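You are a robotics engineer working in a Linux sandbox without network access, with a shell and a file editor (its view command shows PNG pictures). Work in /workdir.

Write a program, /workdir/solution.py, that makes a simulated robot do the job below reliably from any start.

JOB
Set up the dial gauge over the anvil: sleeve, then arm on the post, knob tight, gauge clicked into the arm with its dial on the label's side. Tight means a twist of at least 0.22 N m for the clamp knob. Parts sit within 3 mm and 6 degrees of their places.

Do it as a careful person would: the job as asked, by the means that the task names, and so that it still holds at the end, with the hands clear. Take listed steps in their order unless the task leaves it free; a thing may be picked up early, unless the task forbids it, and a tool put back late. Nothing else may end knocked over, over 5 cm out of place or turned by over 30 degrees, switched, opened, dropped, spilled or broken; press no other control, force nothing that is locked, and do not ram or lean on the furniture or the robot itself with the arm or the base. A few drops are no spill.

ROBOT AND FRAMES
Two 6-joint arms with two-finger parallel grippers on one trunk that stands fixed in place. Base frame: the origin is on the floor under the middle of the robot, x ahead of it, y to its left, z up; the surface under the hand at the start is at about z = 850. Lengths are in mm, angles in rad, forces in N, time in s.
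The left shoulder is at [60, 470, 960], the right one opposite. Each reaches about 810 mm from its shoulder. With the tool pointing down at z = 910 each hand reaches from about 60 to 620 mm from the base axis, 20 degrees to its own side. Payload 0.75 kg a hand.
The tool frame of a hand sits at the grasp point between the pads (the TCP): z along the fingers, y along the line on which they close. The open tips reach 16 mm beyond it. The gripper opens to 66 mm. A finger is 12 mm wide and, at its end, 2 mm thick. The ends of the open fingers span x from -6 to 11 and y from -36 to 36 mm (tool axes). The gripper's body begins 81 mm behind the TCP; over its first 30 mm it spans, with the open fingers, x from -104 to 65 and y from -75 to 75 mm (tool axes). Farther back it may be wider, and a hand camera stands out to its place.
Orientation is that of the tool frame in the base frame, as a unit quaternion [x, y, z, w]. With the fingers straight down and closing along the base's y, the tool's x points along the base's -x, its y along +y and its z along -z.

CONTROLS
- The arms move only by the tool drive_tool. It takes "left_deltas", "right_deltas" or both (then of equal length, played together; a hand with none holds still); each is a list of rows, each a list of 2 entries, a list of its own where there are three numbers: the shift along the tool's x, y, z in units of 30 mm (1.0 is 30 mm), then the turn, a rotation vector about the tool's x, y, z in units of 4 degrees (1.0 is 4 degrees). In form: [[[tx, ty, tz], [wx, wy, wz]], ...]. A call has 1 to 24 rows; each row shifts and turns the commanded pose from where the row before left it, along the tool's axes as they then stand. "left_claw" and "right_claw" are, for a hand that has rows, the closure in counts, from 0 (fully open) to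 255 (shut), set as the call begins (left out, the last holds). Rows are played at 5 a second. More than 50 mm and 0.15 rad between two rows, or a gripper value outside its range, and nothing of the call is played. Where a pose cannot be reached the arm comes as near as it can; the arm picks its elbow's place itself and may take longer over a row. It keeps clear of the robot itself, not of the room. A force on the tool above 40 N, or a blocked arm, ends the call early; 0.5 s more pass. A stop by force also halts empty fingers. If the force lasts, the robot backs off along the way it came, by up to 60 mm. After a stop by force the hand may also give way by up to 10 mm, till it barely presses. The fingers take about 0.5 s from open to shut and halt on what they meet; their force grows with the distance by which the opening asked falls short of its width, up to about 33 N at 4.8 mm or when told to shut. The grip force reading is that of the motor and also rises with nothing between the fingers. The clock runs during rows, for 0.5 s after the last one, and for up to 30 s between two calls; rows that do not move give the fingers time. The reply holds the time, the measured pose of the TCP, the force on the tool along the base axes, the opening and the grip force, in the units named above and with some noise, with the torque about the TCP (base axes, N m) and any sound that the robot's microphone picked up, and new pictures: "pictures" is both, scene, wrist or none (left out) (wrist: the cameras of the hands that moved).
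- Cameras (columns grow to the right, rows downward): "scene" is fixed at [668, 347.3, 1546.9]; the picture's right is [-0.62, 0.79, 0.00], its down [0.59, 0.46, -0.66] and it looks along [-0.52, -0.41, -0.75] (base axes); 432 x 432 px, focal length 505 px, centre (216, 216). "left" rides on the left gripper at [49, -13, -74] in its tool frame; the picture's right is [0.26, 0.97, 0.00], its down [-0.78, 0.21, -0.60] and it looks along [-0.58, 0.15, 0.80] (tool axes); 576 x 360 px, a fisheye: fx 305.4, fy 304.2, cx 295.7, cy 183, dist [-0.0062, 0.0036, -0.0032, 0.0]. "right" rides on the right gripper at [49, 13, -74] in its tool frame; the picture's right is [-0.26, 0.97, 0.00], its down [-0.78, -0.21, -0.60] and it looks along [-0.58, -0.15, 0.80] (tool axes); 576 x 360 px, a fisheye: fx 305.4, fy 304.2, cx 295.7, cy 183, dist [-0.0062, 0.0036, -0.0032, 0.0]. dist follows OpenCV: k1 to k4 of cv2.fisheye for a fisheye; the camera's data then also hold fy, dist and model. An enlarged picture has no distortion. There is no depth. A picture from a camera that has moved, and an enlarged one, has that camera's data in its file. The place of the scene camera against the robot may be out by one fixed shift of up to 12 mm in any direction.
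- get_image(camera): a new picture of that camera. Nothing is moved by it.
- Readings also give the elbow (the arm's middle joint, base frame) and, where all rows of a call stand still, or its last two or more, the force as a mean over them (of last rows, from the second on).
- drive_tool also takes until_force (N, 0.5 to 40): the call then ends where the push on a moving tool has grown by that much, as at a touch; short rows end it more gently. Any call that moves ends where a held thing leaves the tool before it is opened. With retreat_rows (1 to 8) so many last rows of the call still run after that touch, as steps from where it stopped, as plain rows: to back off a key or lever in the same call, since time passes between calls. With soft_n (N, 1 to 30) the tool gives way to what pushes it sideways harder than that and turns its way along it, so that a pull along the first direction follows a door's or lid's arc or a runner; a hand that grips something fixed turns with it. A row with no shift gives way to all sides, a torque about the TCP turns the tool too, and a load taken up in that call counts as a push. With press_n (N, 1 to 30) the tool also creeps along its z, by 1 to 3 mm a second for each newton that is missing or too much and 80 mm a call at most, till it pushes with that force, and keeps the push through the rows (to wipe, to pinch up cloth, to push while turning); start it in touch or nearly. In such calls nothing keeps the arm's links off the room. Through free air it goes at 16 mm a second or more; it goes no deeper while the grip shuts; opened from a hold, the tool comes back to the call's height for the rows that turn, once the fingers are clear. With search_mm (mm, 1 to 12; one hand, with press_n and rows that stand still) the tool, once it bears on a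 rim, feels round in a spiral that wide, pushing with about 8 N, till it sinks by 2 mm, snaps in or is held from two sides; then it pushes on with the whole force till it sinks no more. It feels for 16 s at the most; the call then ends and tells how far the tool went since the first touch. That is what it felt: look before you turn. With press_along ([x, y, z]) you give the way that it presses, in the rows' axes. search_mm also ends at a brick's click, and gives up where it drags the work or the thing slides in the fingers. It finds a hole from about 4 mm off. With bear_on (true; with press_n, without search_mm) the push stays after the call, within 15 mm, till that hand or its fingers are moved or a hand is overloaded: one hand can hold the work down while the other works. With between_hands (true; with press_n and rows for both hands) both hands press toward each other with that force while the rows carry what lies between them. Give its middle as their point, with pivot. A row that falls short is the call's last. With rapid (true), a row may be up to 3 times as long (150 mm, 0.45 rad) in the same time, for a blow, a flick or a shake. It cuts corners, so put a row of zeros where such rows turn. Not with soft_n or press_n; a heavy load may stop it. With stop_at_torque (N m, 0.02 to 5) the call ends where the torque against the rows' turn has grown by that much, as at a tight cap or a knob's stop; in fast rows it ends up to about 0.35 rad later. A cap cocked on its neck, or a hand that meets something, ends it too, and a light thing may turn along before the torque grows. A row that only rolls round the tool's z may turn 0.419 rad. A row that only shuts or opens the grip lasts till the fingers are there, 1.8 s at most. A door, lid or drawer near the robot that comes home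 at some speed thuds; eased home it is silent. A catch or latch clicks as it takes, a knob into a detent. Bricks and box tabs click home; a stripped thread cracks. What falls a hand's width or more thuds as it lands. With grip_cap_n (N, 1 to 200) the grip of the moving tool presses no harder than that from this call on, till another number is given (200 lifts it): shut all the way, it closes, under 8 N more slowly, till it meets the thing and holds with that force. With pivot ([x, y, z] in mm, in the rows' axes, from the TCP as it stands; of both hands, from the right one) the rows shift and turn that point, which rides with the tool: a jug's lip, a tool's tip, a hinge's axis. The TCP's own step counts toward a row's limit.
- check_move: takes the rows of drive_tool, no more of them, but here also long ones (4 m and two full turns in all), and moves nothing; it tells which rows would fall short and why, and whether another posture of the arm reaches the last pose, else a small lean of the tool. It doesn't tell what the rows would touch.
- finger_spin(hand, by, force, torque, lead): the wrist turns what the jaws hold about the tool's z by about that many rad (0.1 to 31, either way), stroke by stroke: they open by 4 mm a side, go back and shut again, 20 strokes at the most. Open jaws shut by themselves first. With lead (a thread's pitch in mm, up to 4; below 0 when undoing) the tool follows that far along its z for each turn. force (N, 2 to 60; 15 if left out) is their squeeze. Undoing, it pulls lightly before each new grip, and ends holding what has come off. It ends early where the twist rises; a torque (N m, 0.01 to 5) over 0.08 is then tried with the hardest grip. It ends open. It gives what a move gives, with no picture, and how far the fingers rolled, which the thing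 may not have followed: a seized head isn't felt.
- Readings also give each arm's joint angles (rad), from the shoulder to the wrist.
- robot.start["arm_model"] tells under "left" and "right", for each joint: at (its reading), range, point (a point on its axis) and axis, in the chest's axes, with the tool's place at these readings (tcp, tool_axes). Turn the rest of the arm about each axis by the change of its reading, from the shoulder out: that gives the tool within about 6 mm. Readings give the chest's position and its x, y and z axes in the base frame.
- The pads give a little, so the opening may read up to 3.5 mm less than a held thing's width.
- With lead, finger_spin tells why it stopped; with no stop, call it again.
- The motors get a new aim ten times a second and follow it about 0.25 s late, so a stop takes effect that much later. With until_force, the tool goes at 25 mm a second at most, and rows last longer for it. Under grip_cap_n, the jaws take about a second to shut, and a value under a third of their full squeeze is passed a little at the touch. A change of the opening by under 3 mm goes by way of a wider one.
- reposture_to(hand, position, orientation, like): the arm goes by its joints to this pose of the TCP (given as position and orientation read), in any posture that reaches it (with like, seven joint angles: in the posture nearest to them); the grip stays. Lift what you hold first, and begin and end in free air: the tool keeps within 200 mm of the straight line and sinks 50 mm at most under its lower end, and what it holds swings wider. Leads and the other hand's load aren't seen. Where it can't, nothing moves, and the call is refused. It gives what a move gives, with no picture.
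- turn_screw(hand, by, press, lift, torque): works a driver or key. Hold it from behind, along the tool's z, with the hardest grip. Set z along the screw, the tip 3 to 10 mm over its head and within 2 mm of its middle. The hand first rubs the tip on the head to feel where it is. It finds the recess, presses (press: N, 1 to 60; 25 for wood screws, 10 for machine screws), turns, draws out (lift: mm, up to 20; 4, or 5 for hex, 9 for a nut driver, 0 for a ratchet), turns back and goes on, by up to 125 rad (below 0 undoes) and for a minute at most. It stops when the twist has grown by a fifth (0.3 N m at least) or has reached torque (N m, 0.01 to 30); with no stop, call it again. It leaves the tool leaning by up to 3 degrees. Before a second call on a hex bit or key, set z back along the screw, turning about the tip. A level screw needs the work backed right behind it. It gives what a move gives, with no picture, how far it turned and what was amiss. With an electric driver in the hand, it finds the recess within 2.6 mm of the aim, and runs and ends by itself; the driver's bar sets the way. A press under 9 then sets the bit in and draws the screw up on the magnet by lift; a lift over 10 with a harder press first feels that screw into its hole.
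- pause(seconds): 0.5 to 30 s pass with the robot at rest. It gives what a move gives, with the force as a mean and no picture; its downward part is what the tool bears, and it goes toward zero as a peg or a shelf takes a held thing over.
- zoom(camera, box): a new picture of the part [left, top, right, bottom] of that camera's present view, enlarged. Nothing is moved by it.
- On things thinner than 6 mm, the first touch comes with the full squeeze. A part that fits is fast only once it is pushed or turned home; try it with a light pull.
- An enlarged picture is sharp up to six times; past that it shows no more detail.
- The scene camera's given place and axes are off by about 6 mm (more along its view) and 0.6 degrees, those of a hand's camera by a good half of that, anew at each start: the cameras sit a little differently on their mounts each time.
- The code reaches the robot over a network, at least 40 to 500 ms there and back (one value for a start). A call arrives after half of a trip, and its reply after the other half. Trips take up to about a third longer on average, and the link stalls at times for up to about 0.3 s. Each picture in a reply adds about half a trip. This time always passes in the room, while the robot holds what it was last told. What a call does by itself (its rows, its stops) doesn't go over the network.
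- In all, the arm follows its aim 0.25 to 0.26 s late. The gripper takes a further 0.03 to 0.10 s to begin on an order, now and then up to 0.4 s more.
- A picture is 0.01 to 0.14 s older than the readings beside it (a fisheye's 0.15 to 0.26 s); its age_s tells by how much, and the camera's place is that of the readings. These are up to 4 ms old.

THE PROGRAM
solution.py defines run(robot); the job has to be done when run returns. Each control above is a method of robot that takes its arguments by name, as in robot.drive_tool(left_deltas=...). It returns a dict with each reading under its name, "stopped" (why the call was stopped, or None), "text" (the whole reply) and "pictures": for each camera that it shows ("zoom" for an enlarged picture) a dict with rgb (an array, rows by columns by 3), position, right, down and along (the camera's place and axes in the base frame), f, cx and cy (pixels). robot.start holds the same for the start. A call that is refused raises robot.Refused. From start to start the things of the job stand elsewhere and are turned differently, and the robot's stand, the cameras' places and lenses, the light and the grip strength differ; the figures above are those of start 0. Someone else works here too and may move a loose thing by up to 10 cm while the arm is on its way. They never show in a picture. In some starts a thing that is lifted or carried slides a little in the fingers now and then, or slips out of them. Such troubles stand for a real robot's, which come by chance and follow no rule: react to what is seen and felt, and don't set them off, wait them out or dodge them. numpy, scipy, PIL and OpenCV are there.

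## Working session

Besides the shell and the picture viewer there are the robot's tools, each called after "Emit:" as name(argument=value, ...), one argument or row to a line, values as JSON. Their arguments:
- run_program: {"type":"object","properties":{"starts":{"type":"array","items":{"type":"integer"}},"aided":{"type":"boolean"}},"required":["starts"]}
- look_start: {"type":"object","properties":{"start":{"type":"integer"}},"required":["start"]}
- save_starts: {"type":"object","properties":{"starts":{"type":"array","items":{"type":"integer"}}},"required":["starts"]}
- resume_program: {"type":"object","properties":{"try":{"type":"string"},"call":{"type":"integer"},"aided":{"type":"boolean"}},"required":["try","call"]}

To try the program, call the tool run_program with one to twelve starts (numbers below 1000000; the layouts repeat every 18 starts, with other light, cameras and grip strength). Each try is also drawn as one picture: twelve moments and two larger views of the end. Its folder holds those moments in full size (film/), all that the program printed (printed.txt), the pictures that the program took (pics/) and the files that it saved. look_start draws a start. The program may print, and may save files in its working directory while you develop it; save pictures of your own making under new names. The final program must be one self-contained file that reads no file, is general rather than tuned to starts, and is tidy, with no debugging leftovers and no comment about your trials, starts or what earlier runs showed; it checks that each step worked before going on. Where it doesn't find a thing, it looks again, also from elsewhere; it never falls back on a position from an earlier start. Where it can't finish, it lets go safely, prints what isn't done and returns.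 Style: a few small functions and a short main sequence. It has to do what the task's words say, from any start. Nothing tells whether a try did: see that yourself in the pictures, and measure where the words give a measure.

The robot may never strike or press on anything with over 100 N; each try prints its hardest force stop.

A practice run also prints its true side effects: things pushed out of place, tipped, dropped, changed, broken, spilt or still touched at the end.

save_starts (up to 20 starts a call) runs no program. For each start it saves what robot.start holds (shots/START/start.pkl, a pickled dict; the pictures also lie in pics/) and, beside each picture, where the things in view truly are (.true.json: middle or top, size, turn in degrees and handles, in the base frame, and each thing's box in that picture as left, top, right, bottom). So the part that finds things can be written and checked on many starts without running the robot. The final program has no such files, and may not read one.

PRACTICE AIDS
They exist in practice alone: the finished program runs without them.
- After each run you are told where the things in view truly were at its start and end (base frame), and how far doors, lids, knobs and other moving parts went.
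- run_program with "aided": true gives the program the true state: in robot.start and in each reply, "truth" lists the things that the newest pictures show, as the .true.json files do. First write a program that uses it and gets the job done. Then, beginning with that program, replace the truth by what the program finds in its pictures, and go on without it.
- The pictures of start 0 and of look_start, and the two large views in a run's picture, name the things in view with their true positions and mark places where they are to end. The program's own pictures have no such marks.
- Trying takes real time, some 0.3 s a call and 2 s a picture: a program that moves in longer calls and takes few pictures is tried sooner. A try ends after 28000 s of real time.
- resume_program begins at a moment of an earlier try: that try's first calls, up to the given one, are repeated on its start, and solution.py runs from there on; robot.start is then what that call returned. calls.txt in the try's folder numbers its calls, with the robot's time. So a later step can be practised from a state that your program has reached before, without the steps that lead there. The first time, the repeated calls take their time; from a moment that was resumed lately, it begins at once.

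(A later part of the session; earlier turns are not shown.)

```bash
cd /workdir; cat src/a_head.py src/d_things.py src/e_hand.py src/f_look.py
```

```text
"""Set up the dial gauge over the anvil: sleeve, arm, clamp knob, gauge.

The things are found by fitting models of them to the edges in the hand cameras' pictures. Lengths are in mm,
angles in rad, and poses are 4 x 4 frames.
"""
from collections import namedtuple
from copy import copy
from functools import lru_cache
from itertools import islice, product

import cv2
import numpy as np
from scipy.spatial import ConvexHull, cKDTree
from scipy.spatial.transform import Rotation


class Trouble(Exception):
    """A step did not work."""


class Impasse(Trouble):
    """A step did not work, and another try would go the same way."""




# ---------------------------------------------------------------- the things of the job

BENCH = 850.0
POST, ANVIL = 38.0, -34.0
FACING = turn(Y, -np.pi / 2)

# Stand: origin under its middle, label toward -x. Arm: origin under its square hole, bar along x.
# Gauge: origin in the middle of its body, stem down, dial toward -x.
STAND = Shape(Solid(rectangle(-42, 42, -62, 62), 0, 38.2, "dark", glossy=True),
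              Solid(circle(16, 0, ANVIL), 43.9, 44.8, "steel"),
              Solid(rectangle(-8.5, 8.5, POST - 8.5, POST + 8.5), 38.2, 90.8, "steel"),
              Solid(circle(4, 0, POST), 90.8, 103.3, "steel"),
              Solid(circle(3, 0, POST), 104.9, 105, "steel"),
              Solid(rectangle(12.5, 29, -45.3, 45.3), 42, 42.2, "white", FACING, glossy=True))
REST = Shape(Solid(rectangle(-32, 32, -32, 32), 0, 52, "wood"), Solid(circle(4.65), 52, 52.1, "hole"))
SLEEVE = Shape(Solid(circle(17), 0, 35, "yellow", hole=circle(12.35), chamfer=1.2))
ARM = Shape(Solid(rectangle(-15.8, 30.3, -16, 16), 0, 17.6, "blue", hole=rectangle(-9.3, 9.3, -9.3, 9.3), chamfer=1.4),
            Solid(rectangle(30.3, 83, -10.9, 10.9), 0, 17.6, "blue", hole=circle(4.2, POST - ANVIL)),
            Solid(circle(8.5, POST - ANVIL), 17.6, 17.7, "yellow", hole=circle(5.6, POST - ANVIL)))
KNOB = Shape(Solid(-circle(17, lobes=7, depth=2.3), 14.1, 25.6, "dark"), Solid(circle(11), 0, 14.1, "dark"))
CASE = Shape(Solid(circle(27.1), -8.6, 7, "steel", FACING), Solid(circle(28), 7, 11, "dark", FACING),
             Solid(circle(25.3), 11, 11.2, "white", FACING))
SPINDLE = Shape(Solid(circle(7), -32.2, -26, "steel"), Solid(circle(4), -54.4, -32.2, "steel"),
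                Solid(circle(1.55), -77.3, -54.4, "steel"), Solid(circle(4.1), 26, 33.9, "steel"),
                Solid(rectangle(2, 22, -0.3, 0.3), 11.2, 11.3, "dark", FACING @ turn(Z, np.radians(19))))
GAUGE = Shape(*CASE.solids, *SPINDLE.solids)

# Where the parts sit on the stand, and the gauge in the arm and in its rest. The arm droops till it is clamped.
SLEEVE_SEAT = shift(0, POST, 40)
ARM_SEAT = shift(0, POST, 75) @ turn(Z, -np.pi / 2)
DROOP = shift(17) @ turn(Y, 0.05) @ shift(-17)
KNOB_SEAT, THREAD, TURNS = shift(0, POST, 93), 8.0, 6.0
IN_ARM = shift(POST - ANVIL, 0, 50) @ turn(Z, np.pi / 2)
IN_REST = shift(z=84.3)

OPEN = 66.0
LEANS = (0, 10, -10, 18, -18, 26, -26, 34, -34)

# A way to be held: the tool's pose, the width held, the opening to come with, its worth, and whether it serves to fit the part.
Grasp = namedtuple("Grasp", "tool width opening worth fits")
# A way to lie on the bench: the pose, the heights of the outline seen from above, and the turn after which it repeats.
# For a part that has fallen over, also the tipped poses in which to let go of it, so that it settles toward its feet.
Lie = namedtuple("Lie", "pose heights period tipped", defaults=[()])


class Thing:
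    """A thing of the job: its shape, its ways to lie and to be held, the turns that leave it alike, and where it is.

    A part also has a seat on the stand, and a mouth: the height over that seat at which it begins to go in.
    Guises are the shapes that it may show when it has rolled.
    """

    def __init__(self, name, shape, lies, grasps=(), seat=None, mouth=0.0, twins=(np.eye(4),), guises=()):
        self.name, self.lies, self.grasps, self.seat, self.mouth, self.twins = name, lies, grasps, seat, mouth, twins
        self.reshape(shape)
        self.pose = self.hint = None
        self.guises, self.upset, self.failed = guises, False, []

    def reshape(self, shape):
        filled = np.vstack([s.points.mean(0) + k * (s.points - s.points.mean(0)) for s in shape.solids for k in (1, 0.5)])
        self.shape, self.cloud = shape, filled[np.unique(np.floor(filled / 4), axis=0, return_index=True)[1]]

    def lie(self, pose):
        return max(self.lies, key=lambda lie: lie.pose[2, :3] @ pose[2, :3])

    def put(self, pose):
        """Take this pose, set flat on the bench if it is nearly so. True if it is."""
        lie = self.lie(pose)
        foot = pose @ inv(lie.pose)
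        flat = foot[2, 2] > np.cos(0.09) and abs(foot[2, 3] - BENCH) < 9
        self.pose = shift(*foot[:2, 3], BENCH) @ turn(Z, yaw_of(foot)) @ lie.pose if flat else pose
        return flat

    def lose(self):
        """Forget where the thing is and how it lies."""
        if self.pose is not None:
            self.pose, self.hint, self.upset = None, self.pose[:2, 3], True


def leaning(place, lean, depth, flip=0, along=3.0):
    """A tool pose that comes down the z of a place and closes along its y, leaning by so many degrees."""
    return place @ turn(Y, np.radians(180 - lean)) @ turn(Z, np.radians(flip)) @ shift(-along, 0, depth)


def from_above(place, width, depth, flips=(0,), worth=0, fits=True):
    return [Grasp(leaning(place, lean, depth, flip), width, width + spare, worth - abs(lean) / 4 + spare - 16, fits)
            for lean in LEANS for flip in flips for spare in (16, 8)]


def from_aside(place, width, depth, leans):
    """Grasps for a part that has fallen over."""
    return [Grasp(leaning(place, -lean, depth, flip), width, width + spare, spare - 24, False)
            for lean in leans for flip in (0, 180) for spare in (16, 8)]


def tilted(shape, *degrees, axis=-Y):
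    """The poses of a shape on the bench, tilted by some angles."""
    turns = [turn(axis, np.radians(angle)) for angle in degrees]
    return [shift(z=-apply(tilt, shape.points)[:, 2].min()) @ tilt for tilt in turns]


def spins(count):
    return [turn(Z, k * 2 * np.pi / count) for k in range(count)]


def make_sleeve():
    lies = [Lie(np.eye(4), (35,), 10), Lie(*tilted(SLEEVE, 90), (17, 26), 180, tilted(SLEEVE, 12, 168))]
    grasps = from_above(shift(z=22), 34, -5) + from_aside(shift(z=17.5), 34, -6, (48, 54, 70, 90, 110, 126, 132))
    return Thing("sleeve", SLEEVE, lies, grasps, SLEEVE_SEAT, 51, spins(24))


def make_arm():
    lies = [Lie(np.eye(4), (18,), 360), Lie(*tilted(ARM, 180), (18,), 360, tilted(ARM, 65))]
    grasps = from_above(shift(-2, 0, 11), 32, -8, (0, 180)) + from_aside(shift(66, 0, 7), 22, -9, (144, 150, 165, 180, 200))
    for x in (42, 58):
        grasps += from_above(shift(x, 0, 11), 22, -9, (0, 180), -8, False)
    for side in (1, -1):
        lies.append(Lie(*tilted(ARM, 90, axis=side * X), (30,), 360, tilted(ARM, 42, axis=side * X)))
        grasps += from_above(shift(20, 8 * side, 8.8) @ turn(X, -side * np.pi / 2), 17.6, -8, (0, 180), -8, False)
    return Thing("arm", ARM, lies, grasps, ARM_SEAT, 16)


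def make_knob():
    lies = [Lie(np.eye(4), (24,), 50), Lie(*tilted(KNOB, 180), (8,), 50, tilted(KNOB, 100))]
    lies += [Lie(pose, (16, 24), 360, tilted(KNOB, 8)) for pose in tilted(KNOB, 68, 90)]
    grasps = (from_above(shift(z=20), 33, -6) + from_aside(shift(z=20), 33, -7, (44, 50, 70, 90, 110))
              + from_aside(shift(z=5), 22, -10, (142, 148, 165, 180)))
    guises = [Shape(*(solid.moved(spin) for solid in KNOB.solids)) for spin in spins(42)[:6]]
    return Thing("knob", KNOB, lies, grasps, KNOB_SEAT @ shift(z=THREAD), 5, spins(24), guises)


def make_gauge():
    lies = [Lie(shift(z=10) @ inv(FACING), (21,), 10), Lie(shift(z=11) @ FACING, (20,), 10)]
    grasps = [Grasp(leaning(turn(X, np.radians(roll)) @ FACING, lean, depth, flip), 56, OPEN, depth / 3 - abs(roll) / 10, True)
              for roll in range(-44, 45, 11) for lean in range(-40, 221, 10) for depth in (-10.5, -2) for flip in (0, 180)]
    return Thing("gauge", GAUGE, lies, grasps, ARM_SEAT @ IN_ARM, 48)


# ---------------------------------------------------------------- the hands

PICTURE = [108, 0, 468, 360]


def finger_lumps(width, sections):
    """Both fingers between two cross-sections, each given as z, its span in x and its span outward from the pad."""
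    corners = np.array([(x, width / 2 + y, z) for z, xs, ys in sections for x in xs for y in ys])
    return [Lump(corners * (1, side, 1), "dark") for side in (1, -1)]


@lru_cache(None)
def gripper(width):
    """The finger tips, the finger roots, the body and the camera, in the tool's frame."""
    tips = finger_lumps(width, [(16, (-1.3, 9.07), (0, 0.01)), (-38, (-19.75, 18.85), (4.85, 27.2))])
    roots = finger_lumps(width, [(-32, (-18, 17), (5, 24)), (-50, (-24, 31), (6, 33)), (-81, (-24, 31), (2, 42))])
    boxes = [((-104, 65), (-75, 75), (-140, -81)), ((30, 72), (-36, 36), (-100, -66))]
    return tips + roots + [Lump(list(product(*box)), "dark") for box in boxes]


def row_of(step):
    return [(step[:3] / 30).tolist(), (step[3:] / np.radians(4)).tolist()]


class Hand:
    """One arm. Its poses are true ones: the readings are corrected by what its camera has seen of the stand."""

    def __init__(self, robot, side):
        self.robot, self.side, self.sign = robot, side, 1 if side == "left" else -1
        self.take(robot.start)
        self.given_mount = self.mount = inv(self.read) @ View(robot.start["pictures"][side]).pose
        self.offset, self.twist, self.calibrated = np.zeros(3), np.eye(3), 0.0
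        self.held = self.grip = self.grasp = self.white = None
        self.clicked = False
        self.restart()

    def take(self, reply):
        self.read = frame(Rotation.from_quat(reply[self.side + "_orientation"]).as_matrix(), reply[self.side + "_position"])
        self.width, self.reply = reply[self.side + "_width"], reply

    def restart(self):
        """Go on from where the hand stands."""
        self.command, self.aim = self.read, inverse(self.side, self.read)
        self.anchor, self.sense, self.bias = self.aim, np.zeros(6), np.zeros(6)

    @property
    def pose(self):
        return frame(self.twist @ self.read[:3, :3], self.read[:3, 3] + self.offset)

    def learn(self, pose, read):
        """Take this as the true pose of the tool at a reading."""
        self.offset, self.twist = pose[:3, 3] - read[:3, 3], rigid(pose @ inv(read))[:3, :3]
        if self.held:
            self.held.pose = self.pose @ self.grip

    def joints(self, pose):
        return inverse(self.side, frame(self.twist.T @ pose[:3, :3], pose[:3, 3] - self.offset))

    def pose_at(self, joints):
        read = forward(self.side, joints)
        return frame(self.twist @ read[:3, :3], read[:3, 3] + self.offset)

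    def row(self, joints):
        """The next row on the way to some joint angles. It leads each joint by the play that friction gives it."""
        going = joints - self.anchor
        moves = (going * self.sense > 0) | (np.abs(going) > 0.002)
        self.sense, self.anchor = np.where(moves, np.sign(going), self.sense), np.where(moves, joints, self.anchor)
        play = np.radians([0.27, 0.58 + 0.5 * joints[1], 0.45, 0.15, 0.17, 0.25])
        step = step_of(inv(self.command) @ forward(self.side, joints + self.bias + play * self.sense))
        step /= max(1, np.linalg.norm(step[:3]) / 48, np.linalg.norm(step[3:]) / 0.145)
        self.command, self.aim = self.command @ motion(step), joints
        return row_of(step)

    def drive(self, rows, opening=None, **options):
        options[self.side + "_deltas"] = rows
        if opening is not None:
            options[self.side + "_claw"] = int(round(255 * (1 - min(opening, OPEN) / OPEN)))
        try:
            self.take(self.robot.drive_tool(**options))
        except self.robot.Refused as refusal:
            raise Trouble(f"a move of the {self.side} hand was refused: {refusal}") from None
        heard = self.reply.get("heard") or ""
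        self.clicked = "snap" in heard or self.clicked and "pop" not in heard
        if self.reply["stopped"]:
            self.restart()
        if self.held:
            self.held.pose = self.pose @ self.grip
            if self.width < self.grasp.width - 7:
                raise Trouble(f"the {self.held.name} slipped out of the {self.side} hand")
        return self.reply["stopped"]

    def follow(self, path, opening=None):
        for first in range(0, len(path), 24):
            stopped = self.drive([self.row(q) for q in path[first:first + 24]], opening)
            if stopped:
                raise Trouble(f"the {self.side} hand was stopped: {stopped}")

    def trim(self, gain=0.8):
        """Make up for what the joints are short of their aim."""
        self.bias = self.bias + gain * (self.aim - inverse(self.side, self.read))

    def line(self, goal, stride=12.0, opening=None):
        start = self.pose_at(self.aim)
        way = step_of(inv(start) @ goal)
        count = int(max(np.linalg.norm(way[:3]) / stride, np.linalg.norm(way[3:]) / 0.07)) + 1
        self.follow([self.joints(start @ motion(way * (k + 1) / count)) for k in range(count)], opening)

    def settle(self, goal, within=0.8, tries=5):
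        """Come to a nearby pose with each joint's play taken up the way it will turn on going down; the result is the miss."""
        if apart(self.pose_at(self.aim), goal, 150) > 6:
            self.line(goal)
        joints = self.joints(goal)
        back = np.radians([0.45, 0.6, 0.6, 0.5, 0.5, 0.5]) * np.where(self.joints(shift(z=-10) @ goal) > joints, 1, -1)
        for _ in range(tries):
            self.follow([joints - k * back for k in (1, 1, 0.6, 0.3, 0, 0)])
            off = np.linalg.norm((self.pose - goal)[:3, 3] * (1, 1, 0.3))
            if off < within:
                break
            self.trim(0.7)
        return off

    def glide(self, goal):
        """Go slowly up or down to a pose, and make up once for where the joints stick."""
        way = np.sign(goal[2, 3] - self.pose[2, 3])
        self.line(goal, 7 + way)
        if way * (goal - self.pose)[2, 3] > 1.5:
            self.trim()
            self.follow([self.aim] * 2)

    def lifted(self, joints, level):
        """The joint angles, with the shoulder turned back till the hand and its load are above a level."""
        points = np.vstack([lump.corners for lump in gripper(OPEN)] + ([apply(self.grip, self.held.cloud)] if self.held else []))
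        for back in np.arange(0, 0.9, 0.005):
            raised = joints - (0, back, 0, 0, 0, 0)
            if apply(self.pose_at(raised), points)[:, 2].min() > level:
                break
        return raised

    def travel(self, goal, level, opening=None):
        """Up to a level, across by the joints, and down to the goal."""
        start, end = self.aim, self.joints(goal)
        if joint_margin(end) < 0:
            raise Trouble(f"the {self.side} hand cannot reach its goal")
        over = [self.lifted(start + (end - start) * k, level) for k in np.linspace(0, 1, 12)]
        self.follow(self.paced([start] + over) + [over[-1]], opening)
        self.trim()
        self.follow(self.paced([over[-1], end]) + [end])
        self.trim()

    def paced(self, corners):
        """Joint angles along a path, a gentle row apart."""
        steps = np.array([step_of(inv(forward(self.side, a)) @ forward(self.side, b)) for a, b in zip(corners, corners[1:])])
        along = np.r_[0, np.cumsum(np.maximum(np.linalg.norm(steps[:, :3], axis=1) / 22, np.linalg.norm(steps[:, 3:], axis=1) / 0.11))]
        marks = np.linspace(0, along[-1], int(along[-1]) + 2)[1:]
        return list(np.array([np.interp(marks, along, q) for q in np.transpose(corners)]).T)

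    def jaws(self, opening, rows=4):
        self.follow([self.aim] * rows, opening)

    def press(self, force, way=10, nudge=np.eye(4), **options):
        """Go straight down, at least so far if nothing is met, and bear with a force. A nudge is a small motion in the room."""
        rows = [row_of(np.zeros(6))] * min(24, int(way / 3) + 5)
        rows[3] = row_of(step_of(inv(self.pose) @ nudge @ self.pose))
        self.drive(rows, press_n=force, press_along=(-self.pose[2, :3]).tolist(), **options)
        self.restart()

    def ease(self):
        """Take the push of a press off what the hand bears on: a stop by touch sets the command back to the hand's pose."""
        if not self.reply["stopped"]:
            self.drive([row_of(np.r_[-self.pose[2, :3], 0, 0, 0])] * 6, until_force=0.8)
            self.restart()

    def torque(self):
        """The torque that the wrist reads against a clockwise turn about the upright."""
        return self.reply[self.side + "_wrist_torque"][2]

    def picture(self):
        view = View(self.robot.zoom(camera=self.side, box=PICTURE)["pictures"]["zoom"])
        self.read = view.pose @ inv(self.given_mount)
        view.pose = self.pose @ self.mount
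        return view

    def fingers(self):
        """The fingers as the camera has them."""
        return Shape(*gripper(round(self.width))[:4]), inv(self.mount)

    def calibrate(self, view):
        """Find how the camera sits on its mount from a view of the open fingers."""
        lumps, given = gripper(OPEN), inv(self.given_mount)
        for guess in (shift(z=z) @ given for z in (0, -5, 5, -10, 10)):
            prior, roots = doubt(self.pose, 3, 3, 0.3, 0.3), [(Shape(*lumps[2:4]), guess)]
            found, score = locate(view, Shape(*lumps[:2]), guess, prior, roots, 0.1)
            if score > self.calibrated:
                self.mount, self.calibrated = inv(found), score
        view.pose = self.pose @ self.mount


# ---------------------------------------------------------------- looking

FAINT, FITS, FOUND, PLAIN = 0.33, 0.4, 0.52, 0.64
# How far a hand may be from where it is thought to be: a spread as doubt takes it, and the angle over which to search.
NEAR, FAR = ((1.5, 1.5, 0.3, 0.3), None), ((8, 8, 4, 4), 0.2)
CELL = 1.6
GRID = np.stack(np.meshgrid(np.arange(160, 640, CELL), np.arange(-400, 440, CELL), [BENCH], indexing="ij"), -1)[:, :, 0]


def best_of(sights):
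    return max(sights, key=lambda sight: sight[0])


def covered(view, things):
    """The pixels of a view that some things cover, with a little to spare."""
    mask = np.zeros(view.rgb.shape[:2], np.uint8)
    for shape, pose in things:
        for solid in shape.solids:
            points = apply(pose, solid.points)
            if (points[:, 2] > 5).sum() > 2:
                cv2.fillConvexPoly(mask, cv2.convexHull(view.project(points[points[:, 2] > 5]).astype(np.int32)), 1)
    return cv2.dilate(mask, np.ones((9, 9))) > 0


def onto_grid(view, image, hidden, height=0):
    """An image of a view, laid out on the bench's grid for what lies at the given height; nan where it isn't seen."""
    pixels = view.project(apply(inv(view.pose), GRID + height * Z)).astype(np.float32)
    image = cv2.GaussianBlur(image, (0, 0), 1.2)
    image[hidden] = np.nan
    return cv2.remap(image, pixels, None, cv2.INTER_LINEAR, borderValue=(np.nan,) * 4)


class Cell:
    """The two hands and what is known of the bench."""

    def __init__(self, robot):
        self.hands = [Hand(robot, side) for side in ("left", "right")]
        self.stand = Thing("stand", STAND, [Lie(np.eye(4), (39, 0), 360)])
        self.rest = Thing("rest", REST, [Lie(np.eye(4), (52,), 90)])
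        self.sleeve, self.arm, self.knob, self.gauge = make_sleeve(), make_arm(), make_knob(), make_gauge()
        self.things = [self.stand, self.rest, self.sleeve, self.arm, self.knob, self.gauge]
        self.mounted, self.turns_left, self.looks_left = {}, TURNS, 56
        self.palest = self.latest = np.full(GRID.shape[:2], np.nan, np.float32)

    def mount(self, part, place):
        """Count a part as a piece of the stand, or with no place as a thing of its own. Only the arm is a guide to the eye."""
        self.mounted.pop(part, None)
        if place is not None:
            self.mounted[part], part.pose = place, None
        added = [s.moved(at, t is self.arm) for t, at in self.mounted.items() for s in t.shape.solids]
        self.stand.reshape(Shape(*STAND.solids, *added))

    def free_hands(self):
        return [hand for hand in self.hands if not hand.held]

    def others(self, thing):
        return [t for t in self.things if t is not thing and t.pose is not None]

    def neighbours(self, thing):
        own = cKDTree(apply(thing.pose, thing.cloud))
        return [t for t in self.others(thing) if own.query(apply(t.pose, t.cloud))[0].min() < 30]

    def obstacles(self, thing):
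        return np.vstack([apply(t.pose, t.cloud) for t in self.others(thing)] + [[(400, 0, BENCH)]])

    def level(self):
        """A height at which a hand passes over all that stands on the bench."""
        standing = [t for t in self.others(None) if all(hand.held is not t for hand in self.hands)]
        return max([apply(t.pose, t.cloud)[:, 2].max() for t in standing] + [BENCH + 120]) + 22

    def hiders(self, hand, view, thing):
        """What else a view may show, with its poses in the camera's frame."""
        return [(t.shape, inv(view.pose) @ t.pose) for t in self.others(thing)] + [hand.fingers()]

    def chart(self, hand, view):
        """Note how pale the bench is where a view shows it: clutter, and what lies beyond its edge, is darker."""
        pale = onto_grid(view, view.rgb.min(2).astype(np.float32), covered(view, self.hiders(hand, view, None)))
        if hand.white is None:
            hand.white = np.nanpercentile(pale[np.linalg.norm(GRID - self.stand.pose[:3, 3], axis=2) < 150], 70)
        self.palest = np.fmax(self.palest, pale / hand.white)
        self.latest = np.where(np.isnan(pale), self.latest, pale / hand.white)

    def clutter(self):
        return GRID[::2, ::2][self.latest[::2, ::2] < 0.28] + 16 * Z

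    def room(self):
        """For each place, how far the bare bench reaches round it. Small patches that a thing has hidden count as bare."""
        bare = (self.palest > 0.62).astype(np.uint8)
        enclosed = cv2.morphologyEx(bare, cv2.MORPH_CLOSE, cv2.getStructuringElement(cv2.MORPH_ELLIPSE, (45, 45)))
        return cv2.distanceTransform(np.where(np.isnan(self.palest), enclosed, bare), cv2.DIST_L2, 3) * CELL

    def sight(self, hand, view, thing, prior, angle):
        """How well a view shows a thing that is about where it was thought to be, and at what pose."""
        view.pose = hand.pose @ hand.mount
        guess, hiders = inv(view.pose) @ thing.pose, self.hiders(hand, view, thing)
        if len(Edges(view, thing.shape, guess, hiders).points) < 50:
            return 0.0, thing.pose
        shapes = thing.guises if thing.guises and thing.lie(thing.pose).tipped else [thing.shape]
        fits = {s: locate(view, s, guess, prior, hiders, angle) if angle else fit(view, s, guess, prior, hiders) for s in shapes}
        thing.shape = max(fits, key=lambda shape: fits[shape][1])
        pose, score = fits[thing.shape]
        return score, view.pose @ pose

    def find_held(self, hand, view):
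        """Bring the held thing's place in the hand up to date: it may have slid or swung. The result is how well it shows."""
        thing, sights = hand.held, []
        for swing in (0, 12, -12, 24, -24, 36, -36):
            thing.pose = hand.pose @ shift(3, 0, 8) @ turn(Y, np.radians(swing)) @ shift(-3, 0, -8) @ hand.grip
            sights.append(self.sight(hand, view, thing, doubt(thing.pose, 3, 3, 4, 3), 0.1))
            if sights[-1][0] > PLAIN:
                break
        score, pose = best_of(sights) if best_of(sights)[0] > max(FOUND, sights[0][0] + 0.04) else sights[0]
        if score >= FAINT:
            hand.grip = inv(hand.pose) @ pose
        thing.pose = hand.pose @ hand.grip
        return score

    def look(self, hand):
        """A new picture, in which the thing that the hand holds has to show."""
        view = hand.picture()
        if hand.held and self.find_held(hand, view) < FAINT:
            raise Trouble(f"the {hand.held.name} is not seen in the {hand.side} hand")
        return view

    def bearings(self, hand, view, thing, spread=(5, 5, 2, 2), angle=0.1):
        """Correct the hand's pose by a thing whose pose is known. True if the view shows it."""
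        score, found = self.sight(hand, view, thing, doubt(thing.pose, *spread, hand.pose[:3, 3]), angle)
        if score > FITS:
            hand.learn(thing.pose @ inv(found) @ hand.pose, hand.read)
            view.pose = hand.pose @ hand.mount
        return score > FITS

    def track(self, hand, view, thing, spread=(8, 3, 1.5, 5), angle=0.12):
        """Correct the pose of a thing. True if the view shows it."""
        score, found = self.sight(hand, view, thing, doubt(thing.pose, *spread), angle)
        if score > FITS:
            thing.put(found)
        return score > FITS
```

```bash
cd /workdir; cat src/f_m_find.py src/i_knob.py src/j_run.py; cat dev/plan5.py
```

```text
# ---------------------------------------------------------------- finding

SPOTS = [(420, 0), (310, 130), (310, -130), (460, 170), (460, -170), (350, 280), (290, 0), (500, 0)]
# The sides to look from: degrees round the spot, and degrees from a slanting view toward one from overhead.
SIDES = [(45, 0), (180, 30), (100, 0), (270, 30), (-10, 0), (150, 0), (-60, 0)]


def likely_poses(view, hidden, shape, lie):
    """The few poses at which the outline of a shape, lying one way, best matches a view."""
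    far, span, found = 4000.0, np.array(GRID.shape[1::-1]) // 2, []
    plan = View({"rgb": np.zeros(GRID.shape), "position": GRID[0, 0] + (lie.heights[0] + far) * Z,
                 "right": Y, "down": X, "along": -Z, "f": far / CELL, "cx": 0.5, "cy": 0.5})
    slopes = Slopes(*(onto_grid(view, view.tone, hidden, height) for height in lie.heights))
    middle = apply(lie.pose, shape.points).mean(0) * (1, 1, 0)
    for yaw in np.radians(np.arange(0, lie.period, 10)):
        pose = shift(*GRID[span[1], span[0]]) @ turn(Z, yaw) @ shift(*-middle) @ lie.pose
        edges = Edges(plan, shape, inv(plan.pose) @ pose, most=120)
        votes = slopes.vote(*edges.placed(inv(plan.pose) @ pose)[1:], edges.step, span)
        for _ in range(6):
            v, u = np.unravel_index(votes.argmax(), votes.shape)
            found.append((votes[v, u], shift((v - span[1]) * CELL, (u - span[0]) * CELL) @ pose))
            votes[max(v - 12, 0):v + 13, max(u - 12, 0):u + 13] = 0
    kept = []
    for _, pose in sorted(found, key=lambda f: -f[0]):
        if len(kept) < 6 and all(apart(pose, other, 14) > 20 for other in kept):
            kept.append(pose)
    return kept


def search(view, shape, poses, hiders, tilt):
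    """Of the fits from some poses, the best: its score, scaled down by how much of the thing is hidden, and its pose."""
    sights = []
    for pose in poses:
        found, score = locate(view, shape, inv(view.pose) @ pose, doubt(pose, 10, 2 * tilt, tilt, 10), hiders, 0.04)
        shown = (len(Edges(view, shape, found, hiders).points) / max(len(Edges(view, shape, found).points), 1)
                 * view.holds(view.project(apply(found, shape.points))).mean())
        sights.append((score * np.sqrt(shown), view.pose @ found))
    return best_of(sights)


def with_spindle(view, pose, hiders):
    """The pose of a gauge's case, turned about the dial to where a view shows the spindle; None if that is not plain."""
    turns, evidence = np.radians(np.arange(0, 360, 2.5)), []
    for angle in turns:
        turned = inv(view.pose) @ pose @ turn(X, angle)
        edges = Edges(view, SPINDLE, turned, hiders + [(CASE, turned)])
        evidence.append((edges.agreement(turned, 3) - 0.15) * len(edges.points))
    best = np.argmax(evidence)
    rival = np.array(evidence)[np.abs(wrap(turns - turns[best])) > 0.3].max()
    return pose @ turn(X, turns[best]) if evidence[best] > max(14, 1.4 * rival) else None


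def with_ring(view, pose, hiders):
    """The pose of the arm, turned over if need be so that its top is the face with the ring; None if that is not plain."""
    seen = inv(view.pose) @ pose
    from_top = inv(seen)[2, 3] > 0
    ring, plain = (apply(seen @ shift(x, 0, 17.6 * from_top), np.c_[circle(7), np.zeros(36)]) for x in (POST - ANVIL, 50))
    shown = view.holds(view.project(ring)) & (first_hits(hiders, ring / ring[:, 2:])[0] > ring[:, 2])
    if shown.mean() < 0.5 or abs(unit(ring[0]) @ seen[:3, 2]) < 0.25:
        return None
    tones = (view.sample(view.project(points)[None, shown], 0.9)[0] for points in (ring, plain))
    ring, plain = (np.median(tone[:, 1] / tone[:, 0]) for tone in tones)
    return pose if (ring - plain > 0.18) == from_top else pose @ shift(z=17.6) @ turn(X, np.pi)


def propped(view, shape, pose, hiders):
    """As search, for a thing that may lean on another: from a pose tilted to each side in turn."""
    starts = [frame(at=pose[:3, 3]) @ spin @ turn(X, 0.26) @ inv(spin) @ frame(pose[:3, :3]) for spin in spins(6)]
    fits = [fit(view, shape, inv(view.pose) @ start, doubt(start, 10, 8, 5, 10), hiders, (14, 8, 4)) for start in starts]
    return search(view, shape, [view.pose @ max(fits, key=lambda f: f[1])[0]], hiders, 5)


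def scan_holders(cell, view, hiders):
    """As search, for the gauge upright in its rest or in the arm."""
    holders = [] if cell.rest.pose is None else [cell.rest.pose @ IN_REST]
    holders += [cell.stand.pose @ cell.gauge.seat] if cell.arm in cell.mounted else []
    sights = [(0.0, np.eye(4))]
    for holder in holders:
        standing = [inv(view.pose) @ holder @ spin for spin in spins(48)]
        standing.sort(key=lambda p: -Edges(view, CASE, p, hiders).agreement(p, 6))
        sights.append(search(view, CASE, [view.pose @ p for p in standing[:4]], hiders, 1))
    return best_of(sights)


def scan_for_gauge(cell, view, hiders):
    """As search, for the gauge anywhere. On the bench it is told by its case, not seen edge-on, and then by its spindle."""
    hidden, upright = covered(view, hiders), scan_holders(cell, view, hiders)
    cases = [search(view, CASE, [pose], hiders, 4) for lie in cell.gauge.lies for pose in likely_poses(view, hidden, CASE, lie)]
    cases += [propped(view, CASE, pose, hiders) for score, pose in cases if 0.25 < score < 0.6]
    cases = [(score, pose) for score, pose in cases
             if abs(pose[2, 0]) > 0.88 and abs(pose[:3, 0] @ unit((pose - view.pose)[:3, 3])) > 0.45]
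    for score, pose in sorted(cases, key=lambda case: -case[0])[:4]:
        turned = with_spindle(view, pose, hiders) if score > max(FOUND, upright[0]) else None
        whole = (0.0, pose) if turned is None else search(view, GAUGE, [turned], hiders, 3)
        if whole[0] > FOUND:
            return whole
    score, pose = best_of([upright] + cases)
    return upright if upright[0] > FOUND else (min(score, FOUND), pose)


def scan_for_solid(cell, view, hiders, thing):
    """As search, for a thing anywhere on the bench or on its seat. One that was upset may lie in any way."""
    hidden, outline = covered(view, hiders), Shape(*thing.shape.solids[:3])
    poses = [pose for lie in thing.lies if thing.upset or not lie.tipped for pose in likely_poses(view, hidden, outline, lie)]
    poses += [] if thing.seat is None else [cell.stand.pose @ thing.seat @ spin for spin in thing.twins[:3]]
    score, pose = search(view, thing.shape, poses, hiders, 5 if thing is cell.stand else 3 if thing.upset else 1.5)
    if thing is cell.stand:
        return search(view, thing.shape, [pose @ spin for spin in spins(4)], hiders, 5)
    turned = with_ring(view, pose, hiders) if thing is cell.arm else pose
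    return (min(score, FOUND), pose) if turned is None else (score, turned)


def scan(cell, hand, view, thing):
    """The pose at which a view shows a thing that may be anywhere, or None. A near miss is kept as a hint."""
    hiders = cell.hiders(hand, view, thing)
    score, pose = scan_for_gauge(cell, view, hiders) if thing is cell.gauge else scan_for_solid(cell, view, hiders, thing)
    if score > FOUND - 0.06:
        thing.hint = pose[:2, 3]
    return pose if score > FOUND else None


def take_in(cell, hand, view):
    """Look in a view for every thing whose place is not known."""
    for thing in cell.things:
        if thing.pose is None and thing not in cell.mounted:
            found = scan(cell, hand, view, thing)
            if found is not None:
                thing.put(found)
    cell.chart(hand, view)


def lookouts(cell, thing, hands):
    """Hands and poses to look from: at a thing's hint and all over the bench by turns, each time from a new side."""
    tried = []
    for spot in SPOTS * 2:
        for point in ([spot] if thing.hint is None else [thing.hint, spot]):
            for (yaw, pitch), hand in product(np.radians(SIDES), sorted(hands, key=lambda h: -h.sign * point[1])):
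                pose = shift(*point, BENCH) @ turn(Z, -hand.sign * yaw) @ turn(Y, pitch) @ shift(-115, 0, 215) @ turn(Y, 3.0)
                new = all(apart(pose, old, 90) > 60 for old in tried)
                if new and pose[0, 3] > 150 and joint_margin(hand.joints(pose)) > 0.1:
                    tried.append(pose)
                    yield hand, pose
                    break


def find(cell, thing, looks=20):
    """Look from one place after another till the place of a thing is known."""
    for hand, pose in islice(lookouts(cell, thing, cell.free_hands()), looks):
        if thing.pose is not None or cell.looks_left == 0:
            return
        cell.looks_left -= 1
        go(cell, hand, pose, OPEN)
        view = cell.look(hand)
        cell.bearings(hand, view, cell.stand)
        take_in(cell, hand, view)


def sight_stand(cell, hand):
    """A view of the stand, the tool's reading with it, and the camera's pose in the stand's frame."""
    for count, (_, pose) in enumerate(lookouts(cell, cell.stand, [hand])):
        go(cell, hand, pose, OPEN)
        view = hand.picture()
        hand.calibrate(view)
        found = scan(cell, hand, view, cell.stand) if hand.calibrated > 0.6 or count > 3 else None
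        if found is not None:
            return view, hand.read, inv(found) @ view.pose
    raise Impasse(f"the {hand.side} camera did not find the stand")


def find_stand(cell):
    """Find the stand with each free hand and put it where they agree best. All else is measured from it."""
    hands = cell.free_hands()
    views, readings, cameras = zip(*(sight_stand(cell, hand) for hand in hands))
    thought, seen = (np.array([complex(*apply(pose, x * X)[:2]) for pose in poses for x in (-40, 40)])
                     for poses in ([view.pose for view in views], cameras))
    yaw = np.angle(np.vdot(seen - seen.mean(), thought - thought.mean()))
    middle = thought.mean() - np.exp(1j * yaw) * seen.mean()
    cell.stand.pose = shift(middle.real, middle.imag, BENCH) @ turn(Z, yaw)
    for hand, view, reading, camera in zip(hands, views, readings, cameras):
        view.pose = cell.stand.pose @ camera
        hand.learn(view.pose @ inv(hand.mount), reading)
        take_in(cell, hand, view)


def survey(cell):
    """Look for every thing whose place is not known. One that stays hidden may show up once others are out of the way."""
    if cell.stand.pose is None:
        find_stand(cell)
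    for thing in cell.things:
        if thing not in cell.mounted:
            find(cell, thing, 10)
            thing.upset = thing.upset or thing.pose is None


# ---------------------------------------------------------------- screwing down the knob

STEP = np.radians(6)
AROUND_KNOB = 49
# Twists in N m: one that is safely over what the job asks for, and the one at which to stop.
TIGHT, FIRM = 0.33, 0.56


def longest_stroke(cell):
    """The hand, its grasp of the knob and the angles, a step apart, of the longest turn that can be made about the post."""
    obstacles, strokes, sector = cell.obstacles(None), [], np.radians(15)
    for hand, lean in product(cell.hands, LEANS):
        grasp = leaning(shift(z=20), lean, -4, along=0)
        merits = np.array([merit(hand, cell.stand.pose @ KNOB_SEAT @ turn(Z, -k * sector) @ grasp, AROUND_KNOB, obstacles, 40)
                           for k in range(24)] * 2)
        for first, count in product(range(24), range(6, 19)):
            worth = count + merits[first:first + count].mean() / 2 - abs(lean) / 6
            strokes.append((worth, hand, grasp, np.arange(first * sector, (first + count - 1) * sector, STEP)))
    worth, *stroke = max(strokes, key=lambda s: s[0])
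    if worth == -np.inf:
        raise Impasse("neither hand can turn the knob")
    return stroke


def follow_stand(cell, hand):
    """Look, and see how the stand has moved on the bench under the hand's work."""
    view = cell.look(hand)
    if not cell.track(hand, view, cell.stand, (3, 0.3, 0.1, 1.5), 0.05):
        raise Trouble("the stand is not seen under the hand")
    return view


def come_to_knob(cell, hand, tool, angles):
    """Bring the open fingers round the knob. The result is what the wrist's friction reads on a turn above it."""
    go(cell, hand, vantage(cell, hand, cell.stand, tool(angles[0])), AROUND_KNOB)
    face(cell, hand, cell.stand)
    hand.line(tool(angles[0], 35))
    torques = []
    for angle in angles[2:12:2]:
        hand.line(tool(angle, 35))
        torques.append(hand.torque())
    hand.line(tool(angles[0], 35))
    face(cell, hand, cell.stand, (3, 3, 1, 1))
    hand.glide(tool(angles[0]))
    face(cell, hand, cell.stand, *NEAR)
    return torques


def wind(cell, hand, tool, angles, torques):
    """Turn the held knob, bearing down so that the stand holds still, and feel more often as the thread runs out.

    The result is the number of steps made, and whether the knob then binds.
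    """
    done = 0
    for _ in angles:
        steps = angles[done:done + (5 if cell.turns_left > 0.4 else 1)]
        hand.follow([hand.joints(tool(angle, -6)) for angle in steps])
        done, cell.turns_left = done + len(steps), max(cell.turns_left - len(steps) * STEP / (2 * np.pi), 0)
        torques.append(hand.torque())
        binds = torques[-1] > np.median(torques) + 0.15
        if binds or done == len(angles):
            return done, binds


def pull_tight(hand, tool, angle, idle):
    """Turn on in small steps. True if the knob resists all the way, with a twist well over the one asked for."""
    twists = [hand.torque() - idle]
    for k in range(1, 9):
        if twists[-1] < FIRM:
            hand.line(tool(angle + k * STEP / 2, -9))
            twists.append(hand.torque() - idle)
    return np.percentile(twists, 25) > 0.18 and max(twists) > TIGHT


def tighten(cell, pulls):
    """Screw the knob down stroke by stroke, till it has stood so many pulls in a row.

    It takes several to tell the end of the thread from the knob's rubbing on the arm.
    """
    hand, grasp, angles = longest_stroke(cell)

    def tool(angle, above=0.0):
        return cell.stand.pose @ KNOB_SEAT @ shift(z=THREAD * cell.turns_left / TURNS + above) @ turn(Z, -angle) @ grasp

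    torques, stood = come_to_knob(cell, hand, tool, angles), 0
    for _ in range(int((cell.turns_left + 2) * 2 * np.pi / STEP / (len(angles) - 5)) + 8):
        hand.settle(tool(angles[0]), 1.0, 3)
        hand.jaws(0)
        if not 27 < hand.width < 36:
            raise Trouble("the fingers missed the knob")
        done, binds = wind(cell, hand, tool, angles[1:-4], torques)
        stood = stood + 1 if binds and pull_tight(hand, tool, angles[done], np.median(torques)) else 0
        hand.jaws(AROUND_KNOB)
        if stood == pulls:
            cell.turns_left = 0
            hand.glide(tool(angles[done + 2], HOVER))
            return hand
        hand.follow([hand.joints(tool(angle)) for angle in angles[done + 2 * binds::-1]])
        follow_stand(cell, hand)
    raise Impasse("the knob does not come tight")


def check_clamp(cell, hand):
    """See that the knob is down on the arm. The result is the angle by which it has dragged the arm round."""
    stand, knob, sights = cell.stand, cell.knob, []
    go(cell, hand, vantage(cell, hand, stand, hand.pose), OPEN)
    cell.mount(cell.arm, ARM_SEAT)
    cell.mount(knob, KNOB_SEAT)
    view = face(cell, hand, stand)
    angle = swing(cell, hand, view)
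    cell.mount(knob, None)
    for height, spin in product((0, THREAD), spins(21)[:3]):
        knob.pose = stand.pose @ KNOB_SEAT @ shift(z=height) @ spin
        sights.append(cell.sight(hand, view, knob, doubt(knob.pose, 1, 1.5, 1, 10), 0))
    score, pose = best_of(sights)
    cell.mount(knob, KNOB_SEAT)
    height = miss(pose, stand.pose @ KNOB_SEAT)[1]
    if score > FOUND and height > THREAD / 2:
        cell.turns_left = TURNS * min(height / THREAD, 1)
        raise Trouble("the knob binds before it is down")
    return angle


def square_arm(cell):
    """Twist the clamped arm back to the middle of its play, bearing down so that the stand holds still."""
    stand, arm, place = cell.stand, cell.arm, cell.mounted[cell.arm]
    cell.mount(arm, None)
    ways = [(hand, k) for hand in cell.hands for k, grasp in enumerate(arm.grasps) if 20 < grasp.tool[0, 3] < 50]
    table = in_sight(holds(arm, stand.pose @ place, ways, cell.obstacles(arm)), arm, stand)
    cell.mount(arm, place)
    if not table:
        return
    hand, k = max(table, key=lambda way: table[way][0])
    tool, opening = table[hand, k][1] @ arm.grasps[k].tool, arm.grasps[k].opening
    go(cell, hand, shift(z=HOVER) @ tool, opening)
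    face(cell, hand, stand)
    come_down(cell, hand, stand, tool)
    for _ in range(9):
        angle, post = swing(cell, hand, follow_stand(cell, hand)), stand.pose @ ARM_SEAT
        if abs(angle) < SQUARE / 2:
            break
        hand.press(14, nudge=post @ turn(Z, -np.sign(angle) * 0.025) @ inv(post))
    hand.ease()
    hand.jaws(opening)
    hand.glide(shift(z=HOVER) @ hand.pose)


# ---------------------------------------------------------------- the job

def back_off(cell):
    """After a mishap: note what has slipped out of the hands, open those that are empty, and raise them."""
    for hand in cell.hands:
        hand.restart()
        if hand.held and hand.width < hand.grasp.width - 7:
            hand.held.lose()
            hand.held = None
        if not hand.held and hand.width < OPEN - 2:
            hand.jaws(hand.width + 12)
        if hand.pose[2, 3] < cell.level() + 20:
            hand.glide(shift(z=HOVER) @ hand.pose)


def persist(cell, step):
    """Do a step. After a mishap, find what was lost, set down what is held, and begin the step again."""
    for attempt in range(8):
        try:
            if attempt:
                back_off(cell)
            survey(cell)
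            for hand in cell.hands:
                if hand.held:
                    set_aside(cell, hand)
            return step(cell)
        except Impasse:
            raise
        except Trouble as trouble:
            print(f"Trying again: {trouble}.")
    raise Trouble("too many mishaps")


def withdraw(cell):
    """Leave the hands empty and clear of the work."""
    for hand in cell.hands:
        try:
            if hand.held:
                set_aside(cell, hand)
            park(cell, hand)
        except Trouble as trouble:
            print(f"The {hand.side} hand stays where it is: {trouble}.")


def fit_sleeve(cell):
    fit_part(cell, cell.sleeve)
    cell.mount(cell.sleeve, SLEEVE_SEAT)


def fit_arm(cell):
    fit_part(cell, cell.arm)
    cell.mount(cell.arm, ARM_SEAT @ DROOP)


def fit_knob(cell):
    fit_part(cell, cell.knob)
    cell.mount(cell.knob, cell.knob.seat)


def clamp(cell):
    if abs(check_clamp(cell, tighten(cell, 4))) > SQUARE:
        square_arm(cell)
        check_clamp(cell, tighten(cell, 1))


def fit_gauge(cell):
    fit_part(cell, cell.gauge)


def run(robot):
    cell = Cell(robot)
    todo = [("sleeve on the post", fit_sleeve), ("arm on the post", fit_arm), ("knob on its stud", fit_knob),
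            ("knob tight", clamp), ("gauge clicked into the arm", fit_gauge)]
    try:
        while todo:
            persist(cell, todo[0][1])
            print(f"Done: {todo.pop(0)[0]}.")
    except Trouble as trouble:
        print(f"Giving up, {trouble}. Not done: {', '.join(name for name, _ in todo)}.")
    withdraw(cell)
"""planner over layouts: python3 dev/plan5.py 'starts'"""
from plan3 import *
def one(n):
    cell=make(n); chart(cell,n); out=[]
    if n==14: cell.gauge.pose=cell.gauge.pose@shift(z=-43)@turn(Y,np.pi)
    for t in cell.things[2:]:
        s=t.name+':'; t0=time.time()
        for leg in range(5):
            try: m=next_move(cell,t)
            except Trouble: s+=' NONE'; break
            goal=m.base.pose@m.place if m.base else m.place
            tool=m.thing.pose@inv(m.grip); obs=np.vstack([cell.obstacles(m.thing),cell.clutter()]); room=clearances(tool,m.grasp.opening,obs).min()
            s+=f" {m.thing.name if m.thing is not t else ''}{m.hand.side[0]}{m.merit:.0f}(room {min(room,99):.0f}/{min(clearances(tool,m.grasp.width,obs).min(),99):.0f} {np.degrees(np.arccos(-tool[2,2])):.0f}/{np.degrees(np.arccos(-(goal@inv(m.grip))[2,2])):.0f})>"+(m.base.name if m.base else f'{goal[0,3]:.0f},{goal[1,3]:.0f}')
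            if m.base is cell.stand: break
            m.thing.pose=goal
        cell.mount(t,t.seat); out.append(s.replace('>stand','')+f' {time.time()-t0:.0f}s')
    return f'{n} '+' | '.join(out)
if __name__=='__main__':
    import multiprocessing as mp
    with mp.Pool(2) as p:
        for r in p.imap(one,eval(sys.argv[1])): print(r,flush=True)
```

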